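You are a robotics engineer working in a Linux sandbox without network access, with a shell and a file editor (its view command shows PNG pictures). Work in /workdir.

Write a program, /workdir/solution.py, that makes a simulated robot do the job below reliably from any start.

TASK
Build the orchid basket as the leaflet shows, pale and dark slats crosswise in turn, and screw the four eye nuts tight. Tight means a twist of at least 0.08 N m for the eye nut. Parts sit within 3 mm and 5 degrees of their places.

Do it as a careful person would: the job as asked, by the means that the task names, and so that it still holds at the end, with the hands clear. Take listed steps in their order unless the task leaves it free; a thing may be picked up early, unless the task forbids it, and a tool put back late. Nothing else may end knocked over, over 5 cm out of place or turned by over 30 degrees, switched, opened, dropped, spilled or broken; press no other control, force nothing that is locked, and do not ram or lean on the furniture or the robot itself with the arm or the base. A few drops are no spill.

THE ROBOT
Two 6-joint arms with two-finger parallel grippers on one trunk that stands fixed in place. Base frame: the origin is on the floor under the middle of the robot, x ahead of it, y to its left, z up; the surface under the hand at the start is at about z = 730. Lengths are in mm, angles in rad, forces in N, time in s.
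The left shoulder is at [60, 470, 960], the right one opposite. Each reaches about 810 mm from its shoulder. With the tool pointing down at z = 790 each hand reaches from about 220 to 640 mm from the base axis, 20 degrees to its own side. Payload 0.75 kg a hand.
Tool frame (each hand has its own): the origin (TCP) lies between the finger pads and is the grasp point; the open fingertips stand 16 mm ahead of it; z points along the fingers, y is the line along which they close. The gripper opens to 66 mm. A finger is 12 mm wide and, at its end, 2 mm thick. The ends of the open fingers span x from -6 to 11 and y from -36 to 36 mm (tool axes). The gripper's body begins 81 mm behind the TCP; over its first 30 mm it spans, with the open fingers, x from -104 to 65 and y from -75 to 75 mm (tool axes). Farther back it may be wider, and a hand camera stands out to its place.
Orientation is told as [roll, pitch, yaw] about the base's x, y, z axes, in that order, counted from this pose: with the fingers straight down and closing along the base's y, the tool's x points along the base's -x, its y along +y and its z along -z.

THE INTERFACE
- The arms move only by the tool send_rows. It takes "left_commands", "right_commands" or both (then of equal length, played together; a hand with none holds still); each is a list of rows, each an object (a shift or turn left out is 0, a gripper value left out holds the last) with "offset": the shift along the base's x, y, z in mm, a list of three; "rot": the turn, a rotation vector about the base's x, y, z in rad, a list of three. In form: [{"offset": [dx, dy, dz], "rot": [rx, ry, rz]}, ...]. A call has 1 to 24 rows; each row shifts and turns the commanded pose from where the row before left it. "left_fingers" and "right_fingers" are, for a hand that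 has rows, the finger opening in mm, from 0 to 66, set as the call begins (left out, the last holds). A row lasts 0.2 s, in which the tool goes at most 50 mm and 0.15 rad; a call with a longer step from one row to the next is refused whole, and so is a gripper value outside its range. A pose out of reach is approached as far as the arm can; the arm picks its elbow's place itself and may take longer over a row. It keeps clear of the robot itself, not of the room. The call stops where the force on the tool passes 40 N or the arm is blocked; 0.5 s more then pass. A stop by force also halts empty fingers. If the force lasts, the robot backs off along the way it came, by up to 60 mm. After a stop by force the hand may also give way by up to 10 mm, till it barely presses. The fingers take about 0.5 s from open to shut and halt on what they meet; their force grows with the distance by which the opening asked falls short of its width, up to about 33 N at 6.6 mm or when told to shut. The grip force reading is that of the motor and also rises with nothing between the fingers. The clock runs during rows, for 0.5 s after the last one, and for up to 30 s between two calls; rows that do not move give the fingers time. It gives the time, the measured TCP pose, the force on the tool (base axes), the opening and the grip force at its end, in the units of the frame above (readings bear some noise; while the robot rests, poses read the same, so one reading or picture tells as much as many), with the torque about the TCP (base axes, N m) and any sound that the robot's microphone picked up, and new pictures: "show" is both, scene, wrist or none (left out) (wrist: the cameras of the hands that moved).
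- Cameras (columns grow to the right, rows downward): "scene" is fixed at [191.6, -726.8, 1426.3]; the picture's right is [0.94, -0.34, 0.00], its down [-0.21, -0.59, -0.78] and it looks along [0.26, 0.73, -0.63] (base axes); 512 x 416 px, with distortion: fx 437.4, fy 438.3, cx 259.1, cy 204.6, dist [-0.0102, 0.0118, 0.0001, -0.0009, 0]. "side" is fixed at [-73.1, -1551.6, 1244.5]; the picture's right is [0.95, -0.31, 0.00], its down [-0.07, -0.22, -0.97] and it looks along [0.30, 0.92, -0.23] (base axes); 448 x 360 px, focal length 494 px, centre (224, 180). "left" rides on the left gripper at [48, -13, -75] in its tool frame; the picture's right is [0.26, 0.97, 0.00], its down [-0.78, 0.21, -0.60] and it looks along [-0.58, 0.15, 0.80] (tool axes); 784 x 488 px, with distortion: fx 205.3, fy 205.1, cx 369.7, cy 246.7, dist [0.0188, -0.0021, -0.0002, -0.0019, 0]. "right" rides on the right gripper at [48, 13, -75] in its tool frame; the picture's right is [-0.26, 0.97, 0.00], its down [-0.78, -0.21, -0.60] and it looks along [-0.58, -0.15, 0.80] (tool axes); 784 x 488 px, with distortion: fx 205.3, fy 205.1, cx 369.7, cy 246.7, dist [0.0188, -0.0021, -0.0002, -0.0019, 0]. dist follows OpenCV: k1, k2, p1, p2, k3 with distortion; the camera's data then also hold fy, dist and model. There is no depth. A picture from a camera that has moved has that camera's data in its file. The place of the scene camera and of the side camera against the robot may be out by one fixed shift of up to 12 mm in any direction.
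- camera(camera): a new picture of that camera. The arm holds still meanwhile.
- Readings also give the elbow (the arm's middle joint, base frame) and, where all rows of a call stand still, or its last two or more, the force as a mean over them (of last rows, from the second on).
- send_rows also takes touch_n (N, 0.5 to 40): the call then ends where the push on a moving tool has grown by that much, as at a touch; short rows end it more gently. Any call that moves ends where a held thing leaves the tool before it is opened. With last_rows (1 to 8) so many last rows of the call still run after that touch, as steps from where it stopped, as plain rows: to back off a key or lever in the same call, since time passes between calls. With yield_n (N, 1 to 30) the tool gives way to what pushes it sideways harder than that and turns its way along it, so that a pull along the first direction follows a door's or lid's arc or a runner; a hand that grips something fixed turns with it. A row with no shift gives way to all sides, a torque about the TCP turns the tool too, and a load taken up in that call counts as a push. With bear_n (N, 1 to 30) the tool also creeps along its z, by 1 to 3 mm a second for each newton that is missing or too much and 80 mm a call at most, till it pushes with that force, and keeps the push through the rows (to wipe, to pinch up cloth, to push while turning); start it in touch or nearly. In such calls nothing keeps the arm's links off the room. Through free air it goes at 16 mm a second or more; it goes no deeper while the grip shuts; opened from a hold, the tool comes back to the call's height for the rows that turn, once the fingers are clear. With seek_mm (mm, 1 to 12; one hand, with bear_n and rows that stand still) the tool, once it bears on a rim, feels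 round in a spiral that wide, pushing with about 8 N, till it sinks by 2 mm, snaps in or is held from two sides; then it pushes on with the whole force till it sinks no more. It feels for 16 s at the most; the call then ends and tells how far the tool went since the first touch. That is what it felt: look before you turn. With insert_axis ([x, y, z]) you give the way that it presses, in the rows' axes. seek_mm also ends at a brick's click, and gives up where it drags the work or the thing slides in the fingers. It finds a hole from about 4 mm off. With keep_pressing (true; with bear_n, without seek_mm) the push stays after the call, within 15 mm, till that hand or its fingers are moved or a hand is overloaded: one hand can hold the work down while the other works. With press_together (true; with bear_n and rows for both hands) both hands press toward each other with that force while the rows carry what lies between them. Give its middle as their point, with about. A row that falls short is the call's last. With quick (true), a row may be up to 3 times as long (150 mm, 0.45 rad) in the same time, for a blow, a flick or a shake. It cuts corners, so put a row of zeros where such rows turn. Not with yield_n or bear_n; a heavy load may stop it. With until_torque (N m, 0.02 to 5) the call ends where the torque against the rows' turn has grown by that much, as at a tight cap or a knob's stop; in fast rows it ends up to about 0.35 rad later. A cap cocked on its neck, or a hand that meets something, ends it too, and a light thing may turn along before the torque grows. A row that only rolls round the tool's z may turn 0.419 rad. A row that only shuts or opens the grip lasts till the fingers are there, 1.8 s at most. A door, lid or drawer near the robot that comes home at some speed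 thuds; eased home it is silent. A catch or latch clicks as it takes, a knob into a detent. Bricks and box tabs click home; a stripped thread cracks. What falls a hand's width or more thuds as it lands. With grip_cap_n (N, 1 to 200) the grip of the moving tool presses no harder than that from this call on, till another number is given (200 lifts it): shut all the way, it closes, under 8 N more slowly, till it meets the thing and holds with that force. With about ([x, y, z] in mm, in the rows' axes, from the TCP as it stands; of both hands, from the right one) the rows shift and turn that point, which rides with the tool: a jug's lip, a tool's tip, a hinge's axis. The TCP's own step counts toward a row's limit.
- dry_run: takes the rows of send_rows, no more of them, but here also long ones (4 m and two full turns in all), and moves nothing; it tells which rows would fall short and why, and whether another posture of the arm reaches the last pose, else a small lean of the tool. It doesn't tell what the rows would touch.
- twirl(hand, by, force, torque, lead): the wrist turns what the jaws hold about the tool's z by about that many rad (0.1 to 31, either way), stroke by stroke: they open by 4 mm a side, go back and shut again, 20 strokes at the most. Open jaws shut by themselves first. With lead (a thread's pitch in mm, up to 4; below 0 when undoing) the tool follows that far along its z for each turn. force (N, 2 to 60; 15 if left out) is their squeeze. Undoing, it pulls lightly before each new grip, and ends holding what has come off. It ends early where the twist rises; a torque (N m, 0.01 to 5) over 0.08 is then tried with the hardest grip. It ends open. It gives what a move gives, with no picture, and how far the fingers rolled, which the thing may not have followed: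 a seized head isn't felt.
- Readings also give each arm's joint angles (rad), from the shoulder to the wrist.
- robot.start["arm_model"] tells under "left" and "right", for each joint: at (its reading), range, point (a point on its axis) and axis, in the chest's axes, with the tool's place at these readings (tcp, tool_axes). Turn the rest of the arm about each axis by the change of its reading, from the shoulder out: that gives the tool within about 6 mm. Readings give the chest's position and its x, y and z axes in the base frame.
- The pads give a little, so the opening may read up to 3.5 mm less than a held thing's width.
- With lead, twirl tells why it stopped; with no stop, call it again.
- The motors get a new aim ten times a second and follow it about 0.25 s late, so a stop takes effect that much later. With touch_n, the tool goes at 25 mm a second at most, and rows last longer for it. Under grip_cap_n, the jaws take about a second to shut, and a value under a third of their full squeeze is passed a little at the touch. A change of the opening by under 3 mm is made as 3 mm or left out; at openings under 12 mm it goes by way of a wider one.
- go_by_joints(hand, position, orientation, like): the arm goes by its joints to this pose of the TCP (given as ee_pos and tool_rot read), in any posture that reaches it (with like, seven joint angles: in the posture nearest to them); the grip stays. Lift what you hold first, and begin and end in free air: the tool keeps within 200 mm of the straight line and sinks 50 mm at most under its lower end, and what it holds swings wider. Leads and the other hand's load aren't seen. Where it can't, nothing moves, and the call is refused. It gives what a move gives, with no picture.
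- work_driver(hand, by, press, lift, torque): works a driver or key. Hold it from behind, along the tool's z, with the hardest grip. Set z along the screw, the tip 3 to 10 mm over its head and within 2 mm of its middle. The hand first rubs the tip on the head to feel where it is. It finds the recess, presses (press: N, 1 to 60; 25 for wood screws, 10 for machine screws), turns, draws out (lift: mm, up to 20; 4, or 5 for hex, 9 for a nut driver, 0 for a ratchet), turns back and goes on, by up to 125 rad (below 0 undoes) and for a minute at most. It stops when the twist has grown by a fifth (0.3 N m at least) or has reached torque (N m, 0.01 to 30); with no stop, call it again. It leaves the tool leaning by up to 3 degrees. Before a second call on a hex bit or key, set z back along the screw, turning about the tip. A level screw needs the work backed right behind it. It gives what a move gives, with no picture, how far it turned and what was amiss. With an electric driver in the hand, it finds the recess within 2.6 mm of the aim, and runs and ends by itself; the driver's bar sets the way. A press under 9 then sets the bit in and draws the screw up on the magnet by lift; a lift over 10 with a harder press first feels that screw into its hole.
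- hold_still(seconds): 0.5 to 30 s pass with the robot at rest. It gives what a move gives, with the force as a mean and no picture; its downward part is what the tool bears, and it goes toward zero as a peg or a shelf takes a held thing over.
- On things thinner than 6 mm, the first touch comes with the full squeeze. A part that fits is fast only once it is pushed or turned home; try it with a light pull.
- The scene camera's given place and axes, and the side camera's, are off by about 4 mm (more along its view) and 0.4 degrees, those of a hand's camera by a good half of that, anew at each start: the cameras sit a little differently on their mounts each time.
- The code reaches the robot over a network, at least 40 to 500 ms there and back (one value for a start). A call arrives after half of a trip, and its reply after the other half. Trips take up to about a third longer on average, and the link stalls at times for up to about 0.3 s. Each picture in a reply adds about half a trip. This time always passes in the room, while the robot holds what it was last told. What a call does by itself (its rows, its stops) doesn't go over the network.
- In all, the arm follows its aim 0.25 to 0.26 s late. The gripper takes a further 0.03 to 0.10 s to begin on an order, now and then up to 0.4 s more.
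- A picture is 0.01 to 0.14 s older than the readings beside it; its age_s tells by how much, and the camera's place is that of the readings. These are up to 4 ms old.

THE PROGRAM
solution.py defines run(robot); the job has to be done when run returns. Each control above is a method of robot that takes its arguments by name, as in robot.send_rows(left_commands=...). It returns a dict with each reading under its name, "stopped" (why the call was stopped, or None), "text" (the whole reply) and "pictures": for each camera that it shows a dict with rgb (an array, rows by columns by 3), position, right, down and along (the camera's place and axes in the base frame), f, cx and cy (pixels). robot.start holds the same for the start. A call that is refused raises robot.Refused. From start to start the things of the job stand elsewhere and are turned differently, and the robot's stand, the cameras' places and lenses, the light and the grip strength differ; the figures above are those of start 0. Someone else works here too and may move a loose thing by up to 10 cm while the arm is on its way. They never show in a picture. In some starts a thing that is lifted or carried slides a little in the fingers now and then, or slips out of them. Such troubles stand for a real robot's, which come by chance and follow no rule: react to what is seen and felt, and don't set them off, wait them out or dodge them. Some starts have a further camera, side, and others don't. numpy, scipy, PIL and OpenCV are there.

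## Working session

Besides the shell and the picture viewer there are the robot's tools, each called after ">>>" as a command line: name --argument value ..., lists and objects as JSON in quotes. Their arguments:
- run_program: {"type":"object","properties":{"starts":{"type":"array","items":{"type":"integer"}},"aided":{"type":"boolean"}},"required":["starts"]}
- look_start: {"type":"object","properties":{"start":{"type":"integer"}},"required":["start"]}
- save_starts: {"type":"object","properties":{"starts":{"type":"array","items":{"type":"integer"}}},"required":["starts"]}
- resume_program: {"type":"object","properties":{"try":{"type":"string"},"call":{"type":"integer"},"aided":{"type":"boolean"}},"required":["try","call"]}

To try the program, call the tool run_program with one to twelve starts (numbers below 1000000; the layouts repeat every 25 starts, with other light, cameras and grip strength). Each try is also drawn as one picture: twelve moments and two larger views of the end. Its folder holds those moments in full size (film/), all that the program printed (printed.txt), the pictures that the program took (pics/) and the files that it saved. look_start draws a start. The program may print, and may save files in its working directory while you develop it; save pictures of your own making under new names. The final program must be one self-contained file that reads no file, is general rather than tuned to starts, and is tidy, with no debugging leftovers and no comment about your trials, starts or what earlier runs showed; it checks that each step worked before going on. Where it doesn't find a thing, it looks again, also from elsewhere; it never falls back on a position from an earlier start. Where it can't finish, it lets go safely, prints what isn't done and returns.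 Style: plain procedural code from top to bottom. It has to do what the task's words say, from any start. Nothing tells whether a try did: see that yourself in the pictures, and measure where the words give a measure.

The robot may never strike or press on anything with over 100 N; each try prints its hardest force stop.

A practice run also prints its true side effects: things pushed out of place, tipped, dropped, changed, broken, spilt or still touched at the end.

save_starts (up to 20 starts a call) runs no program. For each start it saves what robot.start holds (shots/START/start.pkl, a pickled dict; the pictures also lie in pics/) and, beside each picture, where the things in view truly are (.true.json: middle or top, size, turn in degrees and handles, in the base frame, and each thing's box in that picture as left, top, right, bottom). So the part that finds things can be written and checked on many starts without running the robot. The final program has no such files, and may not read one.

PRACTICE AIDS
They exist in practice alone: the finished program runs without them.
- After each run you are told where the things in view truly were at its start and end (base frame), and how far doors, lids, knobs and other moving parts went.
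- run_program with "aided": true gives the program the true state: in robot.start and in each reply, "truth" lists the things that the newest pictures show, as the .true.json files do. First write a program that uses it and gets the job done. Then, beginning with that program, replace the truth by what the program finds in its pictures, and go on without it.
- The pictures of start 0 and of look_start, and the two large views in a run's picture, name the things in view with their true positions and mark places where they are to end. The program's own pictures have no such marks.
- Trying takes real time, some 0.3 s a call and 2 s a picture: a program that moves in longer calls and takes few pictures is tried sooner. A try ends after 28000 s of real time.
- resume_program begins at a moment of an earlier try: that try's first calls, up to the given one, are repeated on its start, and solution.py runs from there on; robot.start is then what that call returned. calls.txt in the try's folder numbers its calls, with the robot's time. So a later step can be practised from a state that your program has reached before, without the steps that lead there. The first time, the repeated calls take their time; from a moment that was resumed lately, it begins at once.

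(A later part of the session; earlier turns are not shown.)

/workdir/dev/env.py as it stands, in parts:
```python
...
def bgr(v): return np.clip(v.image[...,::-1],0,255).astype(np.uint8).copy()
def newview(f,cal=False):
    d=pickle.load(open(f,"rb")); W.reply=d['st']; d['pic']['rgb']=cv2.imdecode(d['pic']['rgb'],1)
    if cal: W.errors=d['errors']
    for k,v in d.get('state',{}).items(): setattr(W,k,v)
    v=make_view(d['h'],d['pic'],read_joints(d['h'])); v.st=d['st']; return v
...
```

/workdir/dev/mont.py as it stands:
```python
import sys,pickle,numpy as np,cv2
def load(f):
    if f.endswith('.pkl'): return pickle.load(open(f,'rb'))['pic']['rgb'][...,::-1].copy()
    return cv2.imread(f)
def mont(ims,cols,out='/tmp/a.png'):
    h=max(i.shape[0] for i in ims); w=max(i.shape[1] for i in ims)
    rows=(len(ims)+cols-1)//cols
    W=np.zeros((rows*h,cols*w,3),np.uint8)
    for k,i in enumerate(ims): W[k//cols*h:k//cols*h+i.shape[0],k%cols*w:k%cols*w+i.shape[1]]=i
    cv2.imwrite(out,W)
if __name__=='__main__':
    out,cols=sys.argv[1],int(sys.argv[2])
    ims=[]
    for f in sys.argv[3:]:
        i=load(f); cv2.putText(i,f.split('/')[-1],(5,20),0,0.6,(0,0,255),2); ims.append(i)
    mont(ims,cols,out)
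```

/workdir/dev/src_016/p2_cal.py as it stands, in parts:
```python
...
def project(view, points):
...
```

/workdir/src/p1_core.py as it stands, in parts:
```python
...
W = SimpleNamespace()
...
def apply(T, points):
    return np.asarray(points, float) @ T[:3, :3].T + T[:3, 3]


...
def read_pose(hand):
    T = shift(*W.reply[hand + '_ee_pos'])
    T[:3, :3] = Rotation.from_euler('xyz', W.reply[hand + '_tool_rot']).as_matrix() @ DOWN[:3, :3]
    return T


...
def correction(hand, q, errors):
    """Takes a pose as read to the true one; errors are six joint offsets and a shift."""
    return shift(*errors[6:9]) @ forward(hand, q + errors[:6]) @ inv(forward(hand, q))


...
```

```bash
cd /workdir && cat src/p5_act.py
```

```text
# ---------------------------------------------------------------- picking and placing

HOVER = shift(z=50)
PARKED = (270, 440, 980, 0.0, 0.0)
IN_HAND = {'pale': np.array([3, 0.7, 3, 0.004, 0.05, 0.006]), 'dark': np.array([3, 0.7, 3, 0.004, 0.05, 0.006]),
           'base': np.array([5, 5, 5, 0.05, 0.05, 0.05]), 'nut': np.array([2, 0.7, 2, 0.03, 0.15, 0.1])}
NEAR_MAT = np.array([20, 20, 0.4, 0.001, 0.001, 0.2])


def mirrored(hand, x, y, z, yaw, lean):
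    side = 1 if hand == 'left' else -1
    return hand_pose(x, side * y, z, side * yaw, lean)


def route(hand, end):
    """A clear way from where the hand is."""
    held, width = W.held, W.reply[hand + '_grip_width'] + 3
    beads = obstacles(held.thing) if held else obstacles()
    way = way_to(hand, tool(hand), end, width, beads, held and (held.thing.kind, held.grip))
    if not way:
        print('no way', tool(hand), end)  #D
        raise Trouble('there is no clear way')
    return way


def park(hand):
    here, end = tool(hand), mirrored(hand, *PARKED)
    if norm(here[:3, 3] - end[:3, 3]) > 25:
        beads = obstacles() if W.mat is not None and W.base is not None else None
        go(hand, *(beads is not None and way_to(hand, here, end, 44, beads) or [raised(hand, here, 940), end]))


def scenery(but):
    """The blocks that may hide this thing."""
    return loose_slats(but) + (basket() if but.kind != 'base' else [])


def level(T, z):
    return lying(T[0, 3], T[1, 3], z, yaw_of(T))


def sight(view, thing):
    """Corrects the pose of a thing that rests on the mat."""
    others = scenery(thing)
    if thing.kind == 'nut':
        T, met = find_nut([view], *apply(thing.pose, [0, 0, 18])[:2], others)
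        T = min((T, T @ rot(z=np.pi)), key=lambda T: norm(turn_of(inv(thing.pose) @ T)))
    elif thing.kind == 'base':
        for reaches in ((8, 5, 3, 2, 2), (20, 14, 9, 5, 3, 2, 2)):
            T, met, _ = fit_blocks([view], level(thing.pose, MAT_Z), BASE + W.built, others, NEAR_MAT, reaches)
            if met > 0.55:
                break
    else:
        guesses = [level(thing.pose, MAT_Z + SLAT[2]) @ shift(x) for x in (0, -5, 5, -10, 10, -15, 15)]
        T, met, holes = fit_slat_near(view, guesses, thing.kind, others, NEAR_MAT)
        met *= holes > 0.3
    print('sight', thing.kind, T[:3, 3], rel(T, thing.pose), round(met, 2))  #D
    if met < (0.45 if thing.kind == 'base' else 0.55):
        raise Trouble('a part is not where it was')
    thing.pose = T
    if thing.kind == 'base':
        W.base = T


def sight_basket(view):
    sight(view, SimpleNamespace(kind='base', pose=W.base))


def check_surroundings(view, T):
    """Makes sure that nothing unknown lies on the mat near T."""
    points = T[:3, 3] * [1, 1, 0] + np.moveaxis(np.mgrid[-120:121:2, -120:121:2, :1][..., 0], 0, -1) + [0, 0, MAT_Z + 7]
    pixels, eye = project(view, points), view.pose[:3, 3]
    strange = ((sample(sum(share_of(view, kind) for kind in ('pale', 'dark', 'nut')), pixels) > 0.7)
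               & (sample(view.free, pixels) > 0.99) & (slant(view, points) < 1.4)
               & (np.abs(apply(inv(W.mat), points))[..., :2] < MAT - 18).all(-1))
    nuts = [t.pose for t in W.things if t.kind == 'nut'] + [W.base @ shift(*RODS[n][:2], ROD_TOP - 7) for n in W.turns]
    known = (basket() + loose_slats() + [block('nut', pose @ shift(z=17), np.array([14, 14, 18.])) for pose in nuts]
             + [block('rod', W.base @ shift(*rod[:2], ROD_TOP / 2), np.array([1, 1, ROD_TOP / 2])) for rod in RODS])
    strange[strange] = cast_rays(eye, points[strange] - eye, [block(b.kind, b.pose, b.half + 5) for b in known])[0] == 'none'
    area = 4 * cv2.erode(strange.astype(np.uint8), np.ones((2, 2), np.uint8)).sum()
    if area: print('strange', area)  #D
    if area > 120:
        raise Trouble('something has been moved')


def is_gripping(hand, size):
    return size - 4.5 < W.reply[hand + '_grip_width'] < size + 2.5


def check_held(view):
    """Finds how the thing now sits in the fingers."""
    held, thing = W.held, W.held.thing
    if not is_gripping(held.hand, held.grasp.size):
        print(F(held.hand))  #D
        raise Trouble('a part has slipped out')
    here = tool(held.hand)
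    T, spread, others = here @ held.first, IN_HAND[thing.kind], scenery(thing)
    if thing.kind == 'nut':
        T, met = fit_nut([nut_patch(view, T, [])], T, spread, axes=here)
    elif thing.kind == 'base':
        T, met, _ = fit_blocks([view], T, BASE, others, spread, (12, 8, 5, 3, 2, 2))
    else:
        guesses = [here @ held.grip] + [T @ shift(x, 0, z) for z in (0, -4) for x in (0, -4, 4, -8, 8, -12, 12)]
        T, met, _ = fit_slat_near(view, guesses, thing.kind, others, spread)
    print('held', thing.kind, rel(inv(here) @ T, held.first), round(met, 2), F(held.hand))  #D
    if met < 0.45:
        raise Trouble('a part sits askew in the fingers')
    thing.pose, held.grip = T, inv(here) @ T


def pick(hand, thing, grasp):
    """Takes a thing off the mat, after a last look at it from close by."""
    print('== pick', hand, thing.kind, thing.pose[:3, 3], 'lean', grasp.lean, grasp.tool[:3, 3])  #D
    park(HANDS[hand == 'left'])
    view = look(hand, *route(hand, HOVER @ thing.pose @ grasp.tool), fingers=grasp.width)
    for attempt in range(3):
        before = thing.pose @ grasp.tool
        sight(view, thing)
        T = thing.pose @ grasp.tool
        check_surroundings(view, T)
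        if norm(turn_of(inv(before) @ T)) > 0.5 or not can_work(hand, T, grasp.width, obstacles(thing), -2):
            raise Trouble('a part lies otherwise than it did')
        if attempt and norm(T[:3, 3] - before[:3, 3]) < 2:
            break
        settle(hand, shift(z=20) @ T, 0.6 if grasp.size < 10 else 1)
        view = look(hand)
    step_to(hand, T)
    miss = apply(inv(tool(hand)), T[:3, 3])
    set_fingers(hand, 0)
    grip = shift(miss[0], 0, miss[2]) @ inv(grasp.hold)
    print('closed', miss, rel(tool(hand), T), F(hand))  #D
    if not is_gripping(hand, grasp.size):
        set_fingers(hand, grasp.width)
        raise Trouble('the fingers have missed a part')
    W.held = SimpleNamespace(hand=hand, thing=thing, grasp=grasp, grip=grip, first=grip, origin=thing.pose)
    outward = shift(x=overhang(thing)) @ T
    go(hand, *[shift(z=20) @ T, shift(z=20) @ outward] if overhang(thing) else [], HOVER @ outward, speed=25)


def put_back():
    """Sets the held thing down where it came from, or else at a free place."""
    held, hand, thing = W.held, W.held.hand, W.held.thing
    thing.pose = held.origin
    beads, places = obstacles(thing), [] if overhang(thing) else [held.origin]
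    if thing.kind != 'base':
        places += free_places(thing, beads, np.r_[heading(thing), np.arange(8) * np.pi / 4])
    place = next((place for place in places if can_work(hand, place @ held.grasp.tool, held.grasp.width, beads, -2)), held.origin)
    go(hand, raised(hand, tool(hand), tool(hand)[2, 3] + 20), speed=10)
    go(hand, *route(hand, HOVER @ place @ held.grasp.tool), speed=25)
    set_down(place @ held.grasp.tool)
    thing.pose = place
    if thing.kind == 'base':
        W.base = place


def release(hand, width):
    """Opens the fingers and lifts them clear; gives the view from there."""
    T, W.held = tool(hand), None
    set_fingers(hand, width)
    return look(hand, HOVER @ T, speed=25)


def set_down(T):
    """Lowers the held thing, with the hand over T, till it is on the mat."""
    held = W.held
    pose = T @ held.grip
    if held.thing.kind == 'nut':
        beads = placed(pose, nut_beads())
        lowest = (beads[:, 2] - beads[:, 3]).min()
    else:
        heights = corners(pose, EXTENT[held.thing.kind][None])[:, 2]
        lowest = np.sort(heights)[:4].mean()
    T = shift(z=MAT_Z - lowest) @ T
    settle(held.hand, shift(z=16) @ T, 1.5)
    step_to(held.hand, T)
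    print('down', rel(tool(held.hand), T), F(held.hand))  #D


def put(T, place, width):
    """Carries the held thing till the hand is over T, and leaves it on the mat at this place."""
    hand, thing = W.held.hand, W.held.thing
    print('== put', place[:3, 3], round(yaw_of(place), 2))  #D
    view = look(hand, *route(hand, HOVER @ T), speed=20 if thing.kind == 'base' else 35)
    if thing.kind == 'base':
        W.base = thing.pose
    check_held(view)
    check_surroundings(view, place)
    set_down(T)
    thing.pose = place
    if thing.kind == 'base':
        W.base = place
    sight(release(hand, width), thing)


def move_thing(thing, plan):
    hand, grasp, place = plan
    pick(hand, thing, grasp)
    put(place @ grasp.hold, place, grasp.width)


# ---------------------------------------------------------------- fitting slats

HOLES = np.array([[-HOLE, 0, -SLAT[2]], [HOLE, 0, -SLAT[2]]])


def seat_for(grasp):
    """The next slat's seat in the base's frame, turned so that the left hand can best bring it there."""
    seat, beads = SEATS[len(W.built)].pose, obstacles()
    height = max(0, ROD_TOP + 31 - seat[2, 3])
    fitting = [T for T in (seat, seat @ rot(z=np.pi))
               if all(is_clear('left', shift(z=z) @ W.base @ T @ grasp.tool, grasp.width, beads, 3) for z in (height - 20, height + 20))
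               and reachable('left', W.base @ T @ grasp.tool, 3)]
    if not fitting:
        raise Trouble('the basket is out of reach')
    return min(fitting, key=lambda T: abs(joints_for('left', W.base @ T @ grasp.tool)[5]))


def seat_gaps(views, seat):
    """How high the ends of a slat stand over this seat, and how well a slat fits there."""
    pose = W.base @ seat.pose
    T, met, _ = fit_blocks(views, pose, [block(seat.kind, shift())], basket() + loose_slats(), np.array([0.5, 0.5, 4, 0.01, 0.04, 0.004]))
    gaps = apply(inv(pose) @ T, HOLES) - HOLES
    print('seated', gaps.ravel(), round(met, 2))  #D
    return gaps[:, 2], met


def fit_slat(slat, grasp):
    """Threads the slat onto its pins or rods and lowers it into its seat."""
    seat = seat_for(grasp)
    pick('left', slat, grasp)
    print('== slat', len(W.built))  #D
    held, tips = W.held, (PIN_TOP if len(W.built) < 2 else ROD_TOP) + SLAT[2] - seat[2, 3]

    def over(height):
        return W.base @ shift(z=height) @ seat @ inv(held.grip)

    def is_threaded():
        step_to('left', over(tips - 3))
        print('lag', tool('left')[2, 3] - over(tips - 3)[2, 3], F('left')[0])  #D
        if tool('left')[2, 3] - over(tips - 3)[2, 3] > 3:
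            return False
        step_to('left', over(max(tips - 9, 0)))
        view = look('left')
        try:
            check_held(view)
            sight_basket(view)
        except Trouble:
            return False
        gaps = apply(inv(W.base @ seat) @ slat.pose, HOLES) - HOLES
        print('gaps', gaps[:, :2].ravel(), gaps[:, 2] - tips)  #D
        return gaps[:, 2].max() < max(tips - 4.5, 2.5) and np.abs(gaps[:, :2]).max() < 3

    for attempt in range(4):
        beads, above = obstacles(slat), W.base @ shift(z=tips + 24) @ seat @ grasp.tool
        above = next((T for T in (above @ shift(y=22), above @ shift(y=-40)) if is_clear('left', T, 20, beads, 12)), above)
        view = look('left', *route('left', above), speed=35)
        check_held(view)
        sight_basket(view)
        check_surroundings(view, W.base)
        slid = inv(grasp.tool) @ inv(held.grip)
        if abs(slid[2, 3]) > 7 or norm(turn_of(slid)) > 0.2:
            raise Trouble('a slat has slid in the fingers')
        settle('left', over(tips + 12), 1.5, apply(held.grip, HOLES))
        settle('left', over(tips + 4), 0.4, apply(held.grip, HOLES))
        if is_threaded():
            break
        print('MISS', len(W.built))  #D
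        go('left', shift(z=33) @ tool('left'), speed=10)
    else:
        raise Trouble('a slat does not go on')
    W.held, W.things = None, [t for t in W.things if t is not slat]
    low = next((z for z in np.arange(1, tips - 9, 2) if is_clear('left', over(z), grasp.width, beads, 4)), None)
    if low is not None:
        go('left', over(low), speed=12)
        print('lowered', low, rel(tool('left'), over(low)), F('left'))  #D
    gaps, met = seat_gaps([release('left', grasp.width)], SEATS[len(W.built)])
    if met < 0.4 or gaps.max() > 6:
        raise Trouble('a slat is not in its seat')
    W.built.append(SEATS[len(W.built)])


# ---------------------------------------------------------------- fitting nuts

PITCH, STROKE_END, FREE_TURNING, STOP_TORQUE = 0.8, 2.7, 33., 0.1


def stand_up(nut, grasp):
    """Takes a lying nut with the hand leaning one way and sets it on its collar with the hand leaning the other."""
    plan = plan_standing(nut, inv(grasp.tool), dict(TURN_UP)[grasp.lean])
    if not plan:
        raise Trouble('there is no room to stand a nut up')
    pick('left', nut, grasp)
    put(*plan, 44)


def rod_top(rod):
    return apply(W.base, RODS[rod] + [0, 0, ROD_TOP])


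def over_rod(rod, height, roll, foot=(0, 0, NUT_GRIP[2, 3])):
    """The hand upright, with its wrist at this roll and this point of the tool so high over the rod."""
    T = hand_pose(*rod_top(rod) + [0, 0, height + foot[2]])
    T = T @ rot(z=roll - joints_for('left', T)[5])
    return shift(*rod_top(rod) + [0, 0, height] - apply(T, foot)) @ T


def roll_by(angle, step, **options):
    """Rolls the left wrist; tells whether it went all the way."""
    count = int(abs(angle) / step) + 1
    return send('left', [W.command['left'] @ rot(z=angle * (k + 1) / count) for k in range(count)], **options)


def start_nut(nut, grasp):
    """Sets a standing nut on a bare rod and gives it its first turn."""
    rod = max(set(range(4)) - set(W.turns), key=lambda n: norm(rod_top(n) - SHOULDER['left']))
    pick('left', nut, grasp)
    print('== start nut', rod)  #D
    held = W.held

    def over(height):
        return over_rod(rod, height, -2.6, held.grip[:3, 3])

    for attempt in range(4):
        view = look('left', *route('left', over(25) @ shift(x=-12)), speed=35)
        check_held(view)
        sight_basket(view)
        if held.grip[2, 2] > -0.985 or abs(held.grip[2, 3] - NUT_GRIP[2, 3]) > 5:
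            raise Trouble('a nut has slid in the fingers')
        settle('left', over(12), 1.5, [held.grip[:3, 3]])
        settle('left', over(4), 0.4, [held.grip[:3, 3]])
        step_to('left', over(-3))
        print('lag', tool('left')[2, 3] - over(-3)[2, 3], F('left')[0])  #D
        view = look('left')
        check_held(view)
        sight_basket(view)
        gap = nut.pose[:3, 3] - rod_top(rod)
        print('nut gap', gap, nut.pose[:3, 2])  #D
        if norm(gap[:2]) < 2.2 and gap[2] < -0.7:
            break
        print('MISS nut')  #D
        go('left', shift(z=25) @ tool('left'), speed=10)
    else:
        raise Trouble('a nut does not go on')
    W.held, W.things, W.turns[rod] = None, [t for t in W.things if t is not nut], 0.
    turn_nut(rod)
    stay('left')
    go('left', over_rod(rod, 36, read_joints('left')[5]), speed=20)


def sight_nut_on(view, rod):
    sight_basket(view)
    T, met = find_nut_on([view], rod)
    print('nut on', rod, T[:3, 3] - rod_top(rod), T[:3, 2], round(yaw_of(T), 2), round(met, 2), 'turned', round(W.turns[rod], 1))  #D
    if met < 0.55 or norm((T[:3, 3] - rod_top(rod))[:2]) > 3.5:
        raise Trouble('a nut is not on its rod')
    return T


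def turn_nut(rod):
    """Turns the gripped nut to the stroke's end, slowly once it nears the slat, and lets go; tells whether it came tight."""
    stops = 0
    while stops == 1 or not stops and read_joints('left')[5] < STROKE_END - 0.05:
        before, near = read_joints('left')[5], W.turns[rod] > FREE_TURNING
        angle = 0.15 if stops else min(STROKE_END - before, 0.35 if near else 7)
        free = roll_by(angle, 0.051 if near or stops else 0.25, until_torque=STOP_TORQUE)
        W.turns[rod] += read_joints('left')[5] - before
        twist = W.reply['left_torque'][2]
        print(' turn', round(W.turns[rod], 2), 'z', round(tool('left')[2, 3] - 31 - rod_top(rod)[2], 2), F('left'), free)  #D
        stops = stops + 1 if not free or twist > np.median(W.idle_twists) + 1.3 * STOP_TORQUE else 0
        if not near and free:
            W.idle_twists.append(twist)
    set_fingers('left', 40)
    return stops == 2


def tighten(rod):
    """Screws the nut on this rod down, half a turn at a time, till it is tight."""
    print('== tighten', rod)  #D
    park('right')
    view = look('left', *route('left', over_rod(rod, 36, STROKE_END - np.pi)), fingers=40)
    for stroke in range(24):
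        roll = read_joints('left')[5]
        if view:
            roll += wrap(joints_for('left', sight_nut_on(view, rod) @ NUT_GRIP)[5] - roll, np.pi)
        T = over_rod(rod, max(-2 - PITCH * W.turns[rod] / (2 * np.pi), -7), roll)
        gap = tool('left')[:3, 3] - T[:3, 3]
        print('stroke', stroke, gap, round(roll, 2))  #D
        if view or norm(gap[:2]) > 1.2 or abs(gap[2]) > 1.5:
            settle('left', T, 0.6)
        set_fingers('left', 0)
        if not is_gripping('left', 5.8):
            print(F('left'))  #D
            raise Trouble('the fingers have missed a nut')
        if turn_nut(rod):
            break
        roll_by(-np.pi, 0.3)
        view = look('left') if stroke % 4 == 3 or W.turns[rod] > FREE_TURNING + np.pi else None
    else:
        raise Trouble('a nut does not come tight')
    stay('left')
    nut = sight_nut_on(look('left', over_rod(rod, 36, read_joints('left')[5]), speed=20), rod)
    if nut[2, 3] - rod_top(rod)[2] > -4 and W.turns[rod] < FREE_TURNING:
        raise Trouble('a nut binds before it is home')
    W.tight.append(rod)
```

```bash
cd /workdir && cat src/p6_job.py; cat dev/pre.py dev/show.py dev/crop.py dev/dry.py
```

```text
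# ---------------------------------------------------------------- the job

SURVEY = ((330, 420, 960, 0.0, 0.0), (490, 400, 930, 0.2, 0.25), (420, 330, 920, 1.3, -0.3), (400, 260, 970, -1.7, 0.1),
          (480, 170, 960, -0.3, 0.3), (400, 60, 960, -0.9, 0.15), (300, 110, 990, 0.1, -0.1))


def begin(robot):
    W.robot, W.reply = robot, robot.start
    W.calls = W.shots = 0  #D
    W.errors = {hand: np.zeros(15) for hand in HANDS}
    W.cast = {hand: (0, 0) for hand in HANDS}
    W.command = {hand: read_pose(hand) for hand in HANDS}
    W.lag = {hand: np.zeros(6) for hand in HANDS}
    W.trim = {hand: np.zeros(6) for hand in HANDS}
    W.built, W.turns, W.tight, W.things = [], {}, [], []
    W.held = W.mat = W.base = W.site = None
    W.calibrated, W.setbacks, W.idle_twists = False, 0, [0.04]


def survey():
    views = []
    for hand in HANDS[::-1]:
        views += [look(hand, mirrored(hand, *place), fingers=66) for place in SURVEY[::-1]]
        go(hand, mirrored(hand, *PARKED))
    return views


def take_stock():
    """Looks the whole mat over and finds how far the basket has got and where all loose parts are."""
    views = survey()
    if not W.calibrated:
        W.calibrated = calibrate(views) < 0.8
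        if not W.calibrated:
            raise Trouble('the cameras do not agree')
        find_mat(views)
    W.things = []
    find_basket(views)
    if len(W.built) < len(SEATS):
        seat = SEATS[len(W.built)]
        gaps, met = seat_gaps(nearest_views(views, W.base @ seat.pose), seat)
        if met > 0.5 and np.abs(gaps).max() < 5:
            W.built.append(seat)
    else:
        for rod in set(range(4)) - set(W.tight):
            met = find_nut_on(views, rod)[1]
            print('rod', rod, met)  #D
            if met > 0.45:
                W.turns.setdefault(rod, 0.)
            else:
                W.turns.pop(rod, None)
    find_things(views)
    if not W.built and not is_workable(W.base):
        choose_site()


def bring_or_use(things, use):
    """Uses one of these things if the left hand can take it as it lies, else moves one to where it can."""
    things = sorted(things, key=lambda t: (t.kind == 'nut' and not standing(t.pose), t.pose[1, 3]))
    if not things:
        raise Trouble('a part is missing')
    things = things[W.setbacks // 2 % len(things):] + things[:W.setbacks // 2 % len(things)]
    for thing in things:
        grasps = list(usable('left', thing.pose, working_grasps(thing), obstacles(thing), 2))
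        if grasps:
            return use(thing, min(grasps[:2], key=lambda grasp: abs(joints_for('left', thing.pose @ grasp.tool)[5])))
    move = plan_any(things[::-1])
    if not move:
        raise Trouble('no part of the kind needed can be taken')
    move_thing(*move)


def clear_site():
    things = in_the_way(W.site)
    move = plan_any(things) if things else plan_base_move()
    if not move:
        raise Trouble('the site cannot be cleared')
    move_thing(*move)


def use_nut(nut, grasp):
    if standing(nut.pose):
        start_nut(nut, grasp)
    else:
        stand_up(nut, grasp)


def next_step():
    if not W.built and not is_workable(W.base):
        return clear_site()
    W.site = W.base
    if len(W.built) < len(SEATS):
        bring_or_use([t for t in W.things if t.kind == SEATS[len(W.built)].kind], fit_slat)
    elif len(W.turns) > len(W.tight):
        tighten(min(set(W.turns) - set(W.tight)))
    else:
        bring_or_use([t for t in W.things if t.kind == 'nut'], use_nut)


def withdraw():
    """Puts back what a hand still holds, and parks both hands."""
    for hand in HANDS:
        stay(hand)
        width = W.reply[hand + '_grip_width']
        if W.held and W.held.hand == hand:
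            if width > 2.5:
                put_back()
            width, W.held = W.held.grasp.width, None
        if tool(hand)[2, 3] < 930:
            set_fingers(hand, max(width, 24))
            go(hand, shift(z=40) @ tool(hand), speed=15)
    for hand in HANDS:
        park(hand)


def progress():
    return len(W.built) + len(W.turns) + len(W.tight)


def run(robot):
    begin(robot)
    best = 0
    while len(W.tight) < 4 and W.setbacks < 8:
        try:
            withdraw()
            take_stock()
            idle = 0
            while len(W.tight) < 4:
                next_step()
                idle += 1
                if progress() > best:
                    best, idle, W.setbacks = progress(), 0, 0
                if idle > 12:
                    raise Trouble('the parts cannot be brought within reach')
        except (Trouble, robot.Refused) as trouble:
            W.setbacks += 1
            print('TROUBLE', trouble, W.calls)  #D
    try:
        withdraw()
    except (Trouble, robot.Refused):
        pass
    print('Done' if len(W.tight) == 4 else 'Not done', len(W.built), W.turns, W.tight)
# python3 dev/pre.py RUN N > file : a literal state for resumed experiments
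import pickle,sys
d=pickle.load(open('/workdir/runs/%s/v%03d.pkl'%(sys.argv[1],int(sys.argv[2])),'rb'))
s=dict(d['state']); s['errors']=d['errors']
print('def preload(robot):\n    import pickle\n    vars(W).update(pickle.loads(%r))\n    W.robot, W.reply = robot, robot.start\n'%pickle.dumps(s))
print('call',d['call'],file=sys.stderr)
# python3 dev/show.py RUN n n n ... : montage of kept views with the model drawn in
exec(open('/workdir/dev/env.py').read())
args=sys.argv[2:]; crop=None; plain='plain' in args; cols=2
for a in args:
    if ',' in a: crop=list(map(int,a.split(',')))
    if a.startswith('c'): cols=int(a[1:])
ims=[]
for n in [a for a in args if a.isdigit()]:
    v=newview('/workdir/runs/%s/v%03d.pkl'%(sys.argv[1],int(n)),True); k=2 if crop else 1
    im=draw(v,() if plain else basket()+loose_slats(),(),() if plain else [t.pose for t in W.things if t.kind=='nut'],k) if W.base is not None else bgr(v)
    if crop: im=im[2*crop[1]:2*crop[3],2*crop[0]:2*crop[2]].copy()
    cv2.putText(im,n,(5,20),0,0.6,(0,0,255),2); ims.append(im)
cv2.imwrite('/tmp/a.png',np.vstack([np.hstack((ims+[ims[0]*0]*5)[i:i+cols]) for i in range(0,len(ims),cols)]))
# python3 dev/crop.py RUN x0,y0,x1,y1 zoom cols [mask|brass] n n n
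exec(open('/workdir/dev/env.py').read())
run=sys.argv[1]; x0,y0,x1,y1=map(int,sys.argv[2].split(',')); k=int(sys.argv[3]); cols=int(sys.argv[4]); ims=[]
for a in sys.argv[5:]:
    if not a[0].isdigit(): continue
    r,n=(run,a) if ':' not in a else (run[:-2]+a.split(':')[0],a.split(':')[1])
    v=newview('/workdir/runs/%s/v%03d.pkl'%(r,int(n)),True); im=bgr(v)
    if 'mask' in sys.argv: im[...,2]=np.where(v.free<0.5,160,im[...,2])
    if 'brass' in sys.argv: im=np.hstack([im[y0:y1,x0:x1],np.dstack([(share_of(v,'nut')*255).astype(np.uint8)[y0:y1,x0:x1]]*3)])
    else: im=im[y0:y1,x0:x1]
    im=cv2.resize(im,None,fx=k,fy=k,interpolation=cv2.INTER_CUBIC)
    cv2.putText(im,a,(5,20),0,0.6,(0,0,255),2); ims.append(im)
cv2.imwrite('/tmp/a.png',np.vstack([np.hstack((ims+[ims[0]*0]*8)[i:i+cols]) for i in range(0,len(ims),cols)]))
# planner alone, with ideal motions
exec(open('/workdir/dev/env.py').read()); exec(open('/workdir/dev/top.py').read())
import builtins
P=builtins.print; W.quiet=1
POSE={}
def tool(h): return POSE[h]
def go(h,*poses,**o):
    POSE[h]=poses[-1]
    if 'fingers' in o: W.reply[h+'_grip_width']=o['fingers']
def look(h,*poses,**o):
    if poses: go(h,*poses,**o)
    if W.held: W.held.thing.pose=tool(h)@W.held.grip
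def settle(h,T,*a): POSE[h]=T
def step_to(h,T): POSE[h]=T
def set_fingers(h,w): W.reply[h+'_grip_width']=w
def sight(*a): pass
check_surroundings=check_held=sight
def is_gripping(h,s): W.reply[h+'_grip_width']=s; return True
def F(h): return (0,)
def stay(h): pass
def turn_nut(r): W.turns[r]=40; W.reply['left_grip_width']=40; return True
def sight_nut_on(v,r): return shift(*rod_top(r))@shift(z=-7)
def seat_gaps(*a): return np.zeros(2),1
def read_joints(h): return joints_for(h,POSE[h])
_pick=pick
def pick(h,t,g):
    LOG.append(h[0].upper()+t.kind[0]+('%+.1f'%g.lean if g.lean else '')); _pick(h,t,g)
ims=[]; WAY=None
_route=route
def route(h,e):
    global WAY; WAY=(h,tool(h)[:3,3],joints_for(h,tool(h)),e[:3,3],joints_for(h,e)); return _route(h,e)
for n in map(int,sys.argv[1:]):
    load(n); W.held=None; W.reply={h+'_grip_width':66 for h in HANDS}; LOG=[]
    for h in HANDS: POSE[h]=mirrored(h,*PARKED)
    t0=time.time(); shown=0
    try:
        choose_site(); LOG.append('%.0fs'%(time.time()-t0))
        while len(W.tight)<4 and len(LOG)<70:
            k=len(W.built); next_step()
            if len(W.built)>k: LOG[-1]+='*'
            if not shown and is_workable(W.base): shown=1; ims.append(topdraw(0.3)); cv2.putText(ims[-1],str(n),(5,20),0,0.6,(0,0,0),2)
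    except Exception as e:
        import traceback
        P('FAIL',repr(e), WAY if 'way' in str(e) else '', '' if isinstance(e,Trouble) else traceback.format_exc()); ims.append(topdraw(0.3)); cv2.putText(ims[-1],str(n)+' fail',(5,20),0,0.6,(0,0,255),2)
    P(n,len(LOG),'%.0fs'%(time.time()-t0),' '.join(LOG),flush=True)
if ims: cv2.imwrite('/tmp/a%s.png'%sys.argv[1],np.vstack([np.hstack((ims+[ims[0]*0]*5)[i:i+4]) for i in range(0,len(ims),4)]))
```

```bash
cd /workdir && grep -n "TROUBLE\|nut on" runs/020_start46/log.txt | tail -30; ls runs/020_start46 | head -3; ls runs/020_start46 | tail -8
```

```text
158:TROUBLE a part is not where it was 79
1055:nut on 3 [ 0.83  0.28 -4.03] [-0.01 -0.01  1.  ] 0.1 0.89 turned 5.3
1071:nut on 3 [-0.32 -0.17 -3.86] [-0.  0.  1.] 0.12 0.86 turned 17.9
1086:nut on 3 [-0.49  0.31 -4.93] [-0.  0.  1.] 0.11 0.87 turned 30.4
1104:nut on 3 [-0.35  0.41 -5.56] [-0.01 -0.    1.  ] 0.1 0.87 turned 36.7
1119:nut on 3 [-0.49  0.33 -5.88] [-0. -0.  1.] 0.1 0.87 turned 39.9
1134:nut on 3 [-0.58  0.26 -6.5 ] [-0.  0.  1.] 0.1 0.86 turned 43.1
1149:nut on 3 [-0.78  0.2  -7.48] [-0.  0.  1.] 0.09 0.86 turned 46.3
1158:nut on 3 [-0.26  0.06 -7.02] [-0.01  0.01  1.  ] -0.61 0.88 turned 47.1
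1190:TROUBLE the hand met something 900
1238:TROUBLE a part is not where it was 931
1346:nut on 1 [-0.  -0.  -4.5] [0. 0. 1.] -1.59 0.0 turned 5.3
1347:TROUBLE a nut is not on its rod 1016
1391:nut on 1 [-0.  -0.  -4.5] [0. 0. 1.] -1.59 0.0 turned 5.3
1392:TROUBLE a nut is not on its rod 1040
1436:nut on 1 [ 0.  -0.  -4.5] [-0.  0.  1.] -1.59 0.0 turned 5.3
1437:TROUBLE a nut is not on its rod 1066
1482:nut on 1 [ 0.  -0.  -4.5] [-0.  0.  1.] -1.59 0.0 turned 5.3
1483:TROUBLE a nut is not on its rod 1092
1528:nut on 1 [-0.  -0.  -4.5] [0. 0. 1.] -1.59 0.0 turned 5.3
1529:TROUBLE a nut is not on its rod 1118
1575:nut on 1 [-0.  -0.  -4.5] [0. 0. 1.] -1.59 0.0 turned 5.3
1576:TROUBLE a nut is not on its rod 1144
1620:nut on 1 [-0.  -0.  -4.5] [0. 0. 1.] -1.59 0.0 turned 5.3
1621:TROUBLE a nut is not on its rod 1170
1667:nut on 1 [-0.  -0.  -4.5] [0. 0. 1.] -1.59 0.0 turned 5.3
1668:TROUBLE a nut is not on its rod 1196
calls.txt
film
film.png
v327.pkl
v328.pkl
v329.pkl
v330.pkl
v331.pkl
v332.pkl
v333.pkl
v334.pkl
```

View /workdir/start0/pics/000_scene.png

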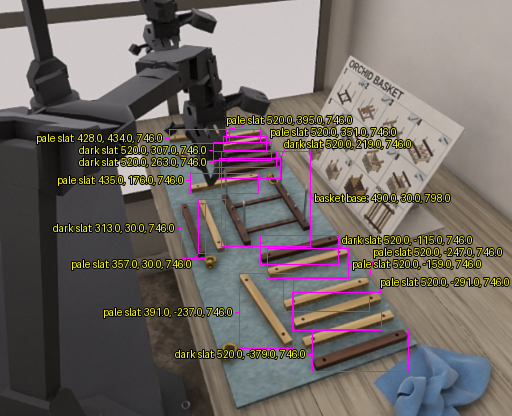

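```bash
cd /workdir && sed -n 1340,1347p runs/020_start46/log.txt; grep -n "^\[v" runs/020_start46/log.txt | awk -F: '$1>1335 && $1<1350'; python3 dev/crop.py 020_start46 0,0,784,488 1 2 mask 20 100 214 215
```

```text
 turn 5.28 z -2.23 (array([3.6, 0.7, 8.5]), array([-0.04,  0.19,  0.  ]), 5.4, 32.3) True
  go left [478.93 455.19 923.94] [-0.03  0.28  1.65 -0.02  1.24  2.69] [-0.84 -0.    2.34]
== tighten 1
  go left [478.93 455.19 923.94] [-0.03  0.28  1.65 -0.02  1.24 -0.44] [ 3.03 -0.24  6.67]
[v229 call 1016 t=1797 cpu=112]
sight base [407.5  384.14 738.85] [-0.78  1.16  0.66  1.4   1.87 -9.98] 0.69
nut on 1 [-0.  -0.  -4.5] [0. 0. 1.] -1.59 0.0 turned 5.3
TROUBLE a nut is not on its rod 1016
1336:[v228 call 1010 t=1778 cpu=111]
1344:[v229 call 1016 t=1797 cpu=112]
```

View /tmp/a.png

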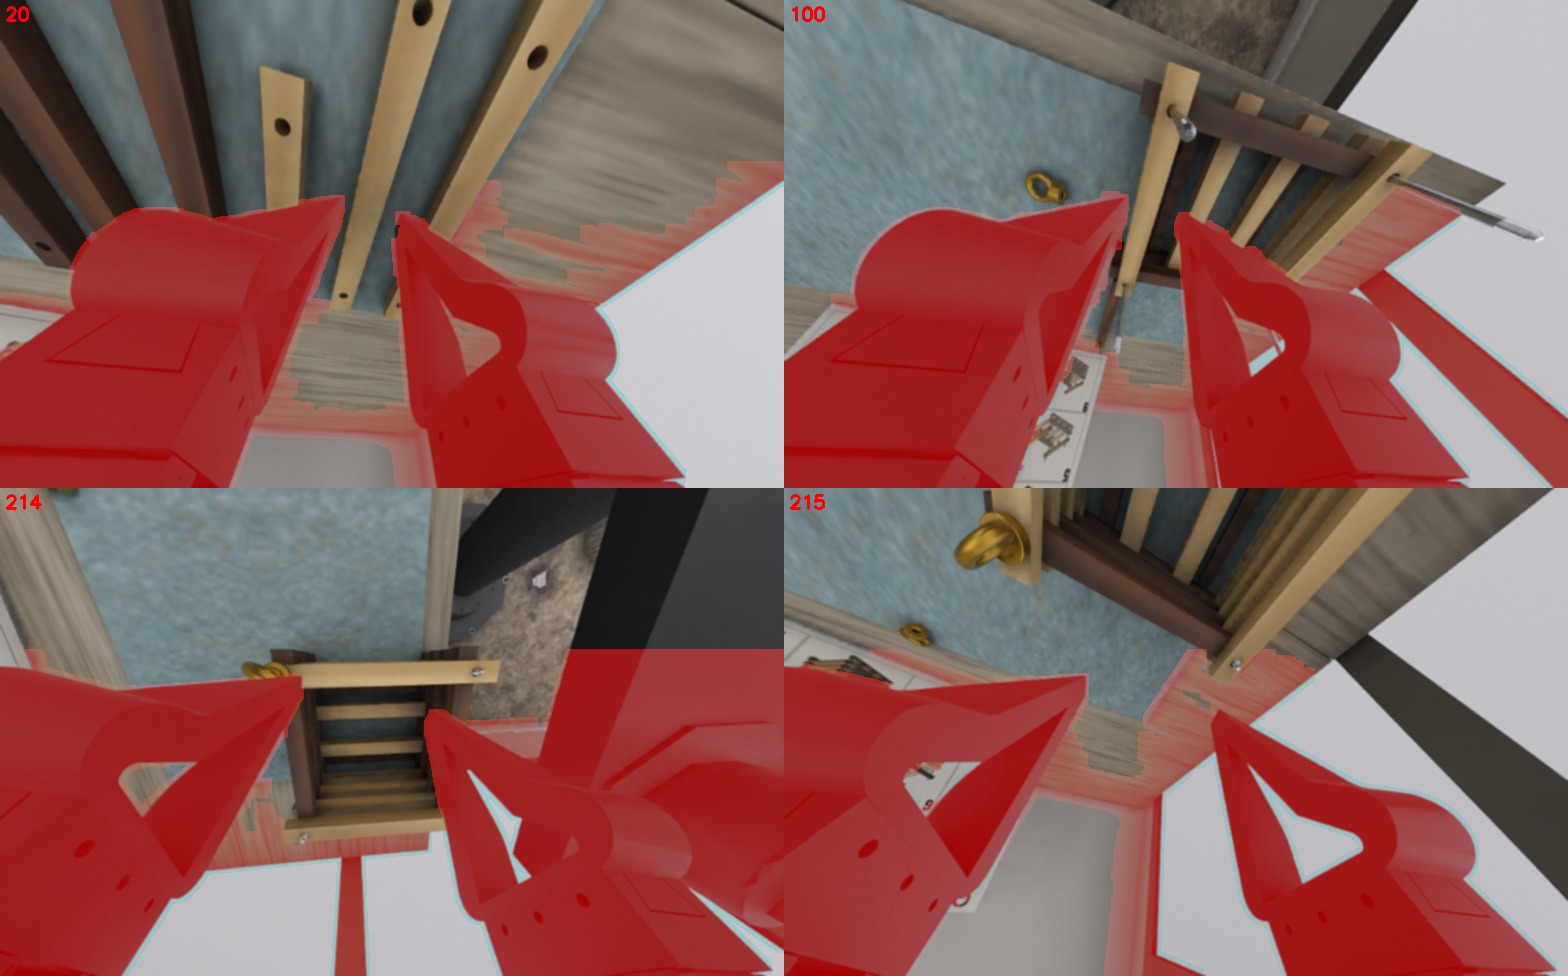

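```bash
cd /workdir && cat > /tmp/m1.py <<'E'
exec(open('/workdir/dev/env.py').read())
ims=[]
def hulls(v,width):
    T=correction(v.hand,v.joints,W.errors[v.hand])@read_pose(v.hand)
    out=[]
    for s in (-1,1):
        for a,b in zip(SECT,SECT[1:]):
            pts=[[x,s*(width/2+y),z] for z,x0,x1,y1 in (a,b) for x in (x0,x1) for y in (0,y1)]
            out.append(cv2.convexHull(project(v,apply(T,pts)).astype(np.float32)).astype(np.int32))
    return out
SECT=[(16,-3,9,2),(4,-4,11,6.2),(-20,-8,20,12.7),(-40,-12,22,29),(-78,-12,22,29)]
for r,n in (('46',20),('46',100),('46',214),('46',229),('50',5),('51',300)):
    v=newview('/workdir/runs/020_start%s/v%03d.pkl'%(r,n),True); im=np.clip(bgr(v)*1.6,0,255).astype(np.uint8)
    w=W.reply[v.hand+'_grip_width']
    cv2.polylines(im,hulls(v,w),True,(0,0,255),1); cv2.putText(im,'%s %.1f'%(v.hand,w),(5,20),0,0.6,(0,0,255),2)
    ims.append(im)
cv2.imwrite('/tmp/a.png',np.vstack([np.hstack(ims[i:i+2]) for i in range(0,6,2)]))
E
python3 /tmp/m1.py
```

```text
(no output)
```

View /tmp/a.png

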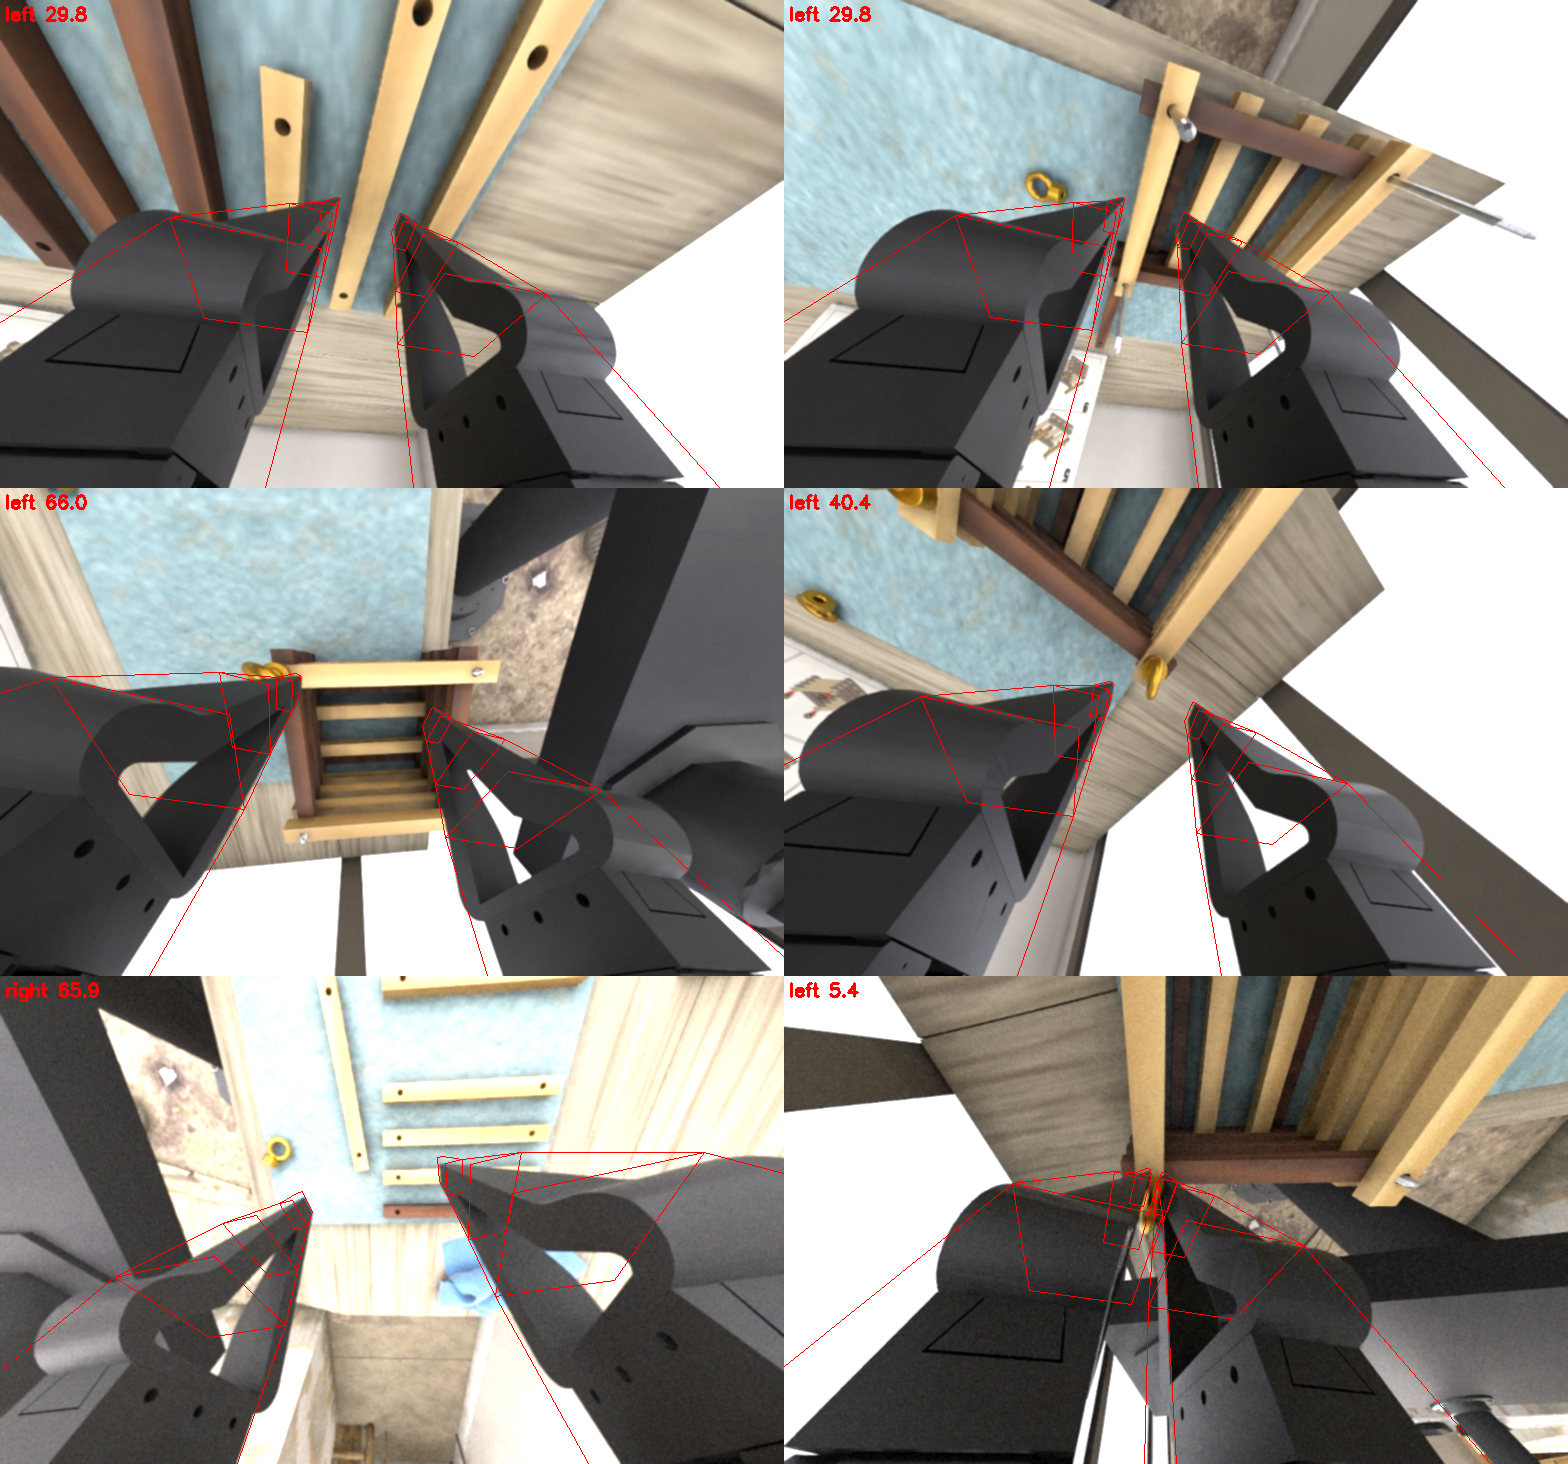

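```bash
cd /workdir && for s in 40 41 42 43 44 45 46 47 48 49 50 51; do echo "--- $s"; grep -h "STOP\|TROUBLE\|hop refused" runs/020_start$s/log.txt | cut -c1-150 | awk '{k=$0; gsub(/[0-9]+/,"",k); if(k==p){c++} else {if(c)print "   (+"c")"; c=0; print}; p=k} END{if(c)print "   (+"c")"}' | head -20; done
```

```text
--- 40
STOP 693 stopped in row 1 (left hand): the force on the tool passed its limit at 40 N (the readings are from after the stop); the commanded pose is no
TROUBLE a nut is not on its rod 710
   (+1)
TROUBLE the fingers have missed a nut 771
   (+2)
STOP 880 stopped in row 1 (left hand): the force on the tool passed its limit at 40 N (the readings are from after the stop); the commanded pose is no
TROUBLE the fingers have missed a nut 880
STOP 1017 stopped in row 7 (left hand): the torque grew by the amount asked; the commanded pose is now the measured one
   (+3)
TROUBLE the fingers have missed a nut 1262
TROUBLE the base is not to be seen 1287
TROUBLE the fingers have missed a nut 1329
STOP 1334 stopped in row 5 (left hand): the held thing left the tool; the commanded pose is now the measured one
TROUBLE the hand met something 1334
TROUBLE the fingers have missed a nut 1361
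TROUBLE the base is not to be seen 1386
   (+2)
--- 41
STOP 92 stopped in row 5 (left hand): the held thing left the tool; the commanded pose is now the measured one
TROUBLE the hand met something 92
STOP 126 stopped in row 5 (left hand): the held thing left the tool; the commanded pose is now the measured one
TROUBLE the hand met something 126
TROUBLE a part is not where it was 154
   (+5)
--- 42
TROUBLE a part is not where it was 66
STOP 328 stopped in row 5 (left hand): the held thing left the tool; the commanded pose is now the measured one
TROUBLE the hand met something 328
STOP 454 stopped in row 4 (left hand): the held thing left the tool; the commanded pose is now the measured one
TROUBLE the hand met something 454
STOP 564 stopped in row 5 (left hand): the held thing left the tool; the commanded pose is now the measured one
TROUBLE the hand met something 564
TROUBLE a nut does not go on 870
STOP 1052 stopped in row 7 (left hand): the torque grew by the amount asked; the commanded pose is now the measured one
TROUBLE a part is not where it was 1060
STOP 1090 stopped in row 3 (left hand): the torque grew by the amount asked; the commanded pose is now the measured one
   (+1)
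TROUBLE a nut does not go on 1159
STOP 1347 stopped in row 7 (left hand): the torque grew by the amount asked; the commanded pose is now the measured one
TROUBLE a nut has slid in the fingers 1408
   (+1)
STOP 1709 stopped in row 2 (left hand): the held thing left the tool; the commanded pose is now the measured one
TROUBLE the hand met something 1709
STOP 1742 stopped in row 5 (left hand): the held thing left the tool; the commanded pose is now the measured one
TROUBLE the hand met something 1742
--- 43
TROUBLE a slat has slid in the fingers 211
STOP 250 stopped in row 5 (left hand): the held thing left the tool; the commanded pose is now the measured one
TROUBLE the hand met something 250
STOP 283 stopped in row 5 (left hand): the held thing left the tool; the commanded pose is now the measured one
TROUBLE the hand met something 283
TROUBLE a slat has slid in the fingers 327
   (+1)
TROUBLE a part is not where it was 559
STOP 728 stopped in row 5 (right hand): the held thing left the tool; the commanded pose is now the measured one
TROUBLE the hand met something 728
TROUBLE a nut does not go on 1032
TROUBLE a nut is not on its rod 1678
TROUBLE the base is not to be seen 1703
TROUBLE a part is missing 1725
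TROUBLE the base is not to be seen 1747
   (+3)
TROUBLE a part is missing 1835
--- 44
STOP 755 stopped in row 4 (left hand): the torque grew by the amount asked; the commanded pose is now the measured one
   (+2)
TROUBLE a part is not where it was 963
STOP 996 stopped in row 3 (left hand): the torque grew by the amount asked; the commanded pose is now the measured one
   (+2)
TROUBLE a part is not where it was 1013
STOP 1046 stopped in row 3 (left hand): the torque grew by the amount asked; the commanded pose is now the measured one
   (+2)
--- 45
STOP 105 stopped in row 10 (left hand): the held thing left the tool; the commanded pose is now the measured one
TROUBLE the hand met something 105
TROUBLE the base is not to be seen 131
   (+6)
--- 46
TROUBLE a part is not where it was 79
STOP 900 stopped in row 4 (left hand): the held thing left the tool; the commanded pose is now the measured one
TROUBLE the hand met something 900
TROUBLE a part is not where it was 931
TROUBLE a nut is not on its rod 1016
   (+7)
--- 47
STOP 156 stopped in row 5 (left hand): the held thing left the tool; the commanded pose is now the measured one
TROUBLE the hand met something 156
TROUBLE something has been moved 182
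   (+6)
--- 48
TROUBLE a part is not where it was 144
TROUBLE a nut does not go on 729
   (+3)
STOP 1205 stopped in row 4 (left hand): the torque grew by the amount asked; the commanded pose is now the measured one
   (+2)
TROUBLE a part lies otherwise than it did 1583
   (+7)
--- 49
TROUBLE a part is not where it was 40
STOP 846 stopped in row 5 (left hand): the torque grew by the amount asked; the commanded pose is now the measured one
   (+7)
--- 50
TROUBLE a part is not where it was 293
TROUBLE the fingers have missed a nut 716
STOP 873 stopped in row 6 (left hand): the torque grew by the amount asked; the commanded pose is now the measured one
TROUBLE a nut does not go on 942
   (+2)
TROUBLE a nut is not on its rod 1200
   (+1)
STOP 1326 stopped in row 6 (left hand): the torque grew by the amount asked; the commanded pose is now the measured one
   (+1)
TROUBLE the fingers have missed a nut 1615
TROUBLE the base is not to be seen 1640
   (+4)
STOP 1855 stopped in row 4 (left hand): the torque grew by the amount asked; the commanded pose is now the measured one
   (+1)
--- 51
TROUBLE a part is not where it was 69
STOP 173 stopped in row 5 (left hand): the held thing left the tool; the commanded pose is now the measured one
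TROUBLE the hand met something 173
STOP 277 stopped in row 4 (left hand): the held thing left the tool; the commanded pose is now the measured one
TROUBLE the hand met something 277
STOP 559 stopped in row 5 (left hand): the held thing left the tool; the commanded pose is now the measured one
TROUBLE the hand met something 559
STOP 947 stopped in row 7 (left hand): the torque grew by the amount asked; the commanded pose is now the measured one
   (+2)
STOP 1151 stopped in row 5 (left hand): the held thing left the tool; the commanded pose is now the measured one
TROUBLE the hand met something 1151
TROUBLE a part is not where it was 1182
TROUBLE a nut does not go on 1289
STOP 1331 stopped in row 5 (left hand): the held thing left the tool; the commanded pose is now the measured one
TROUBLE the hand met something 1331
TROUBLE a nut is not on its rod 1429
STOP 1560 stopped in row 7 (left hand): the torque grew by the amount asked; the commanded pose is now the measured one
   (+3)
```

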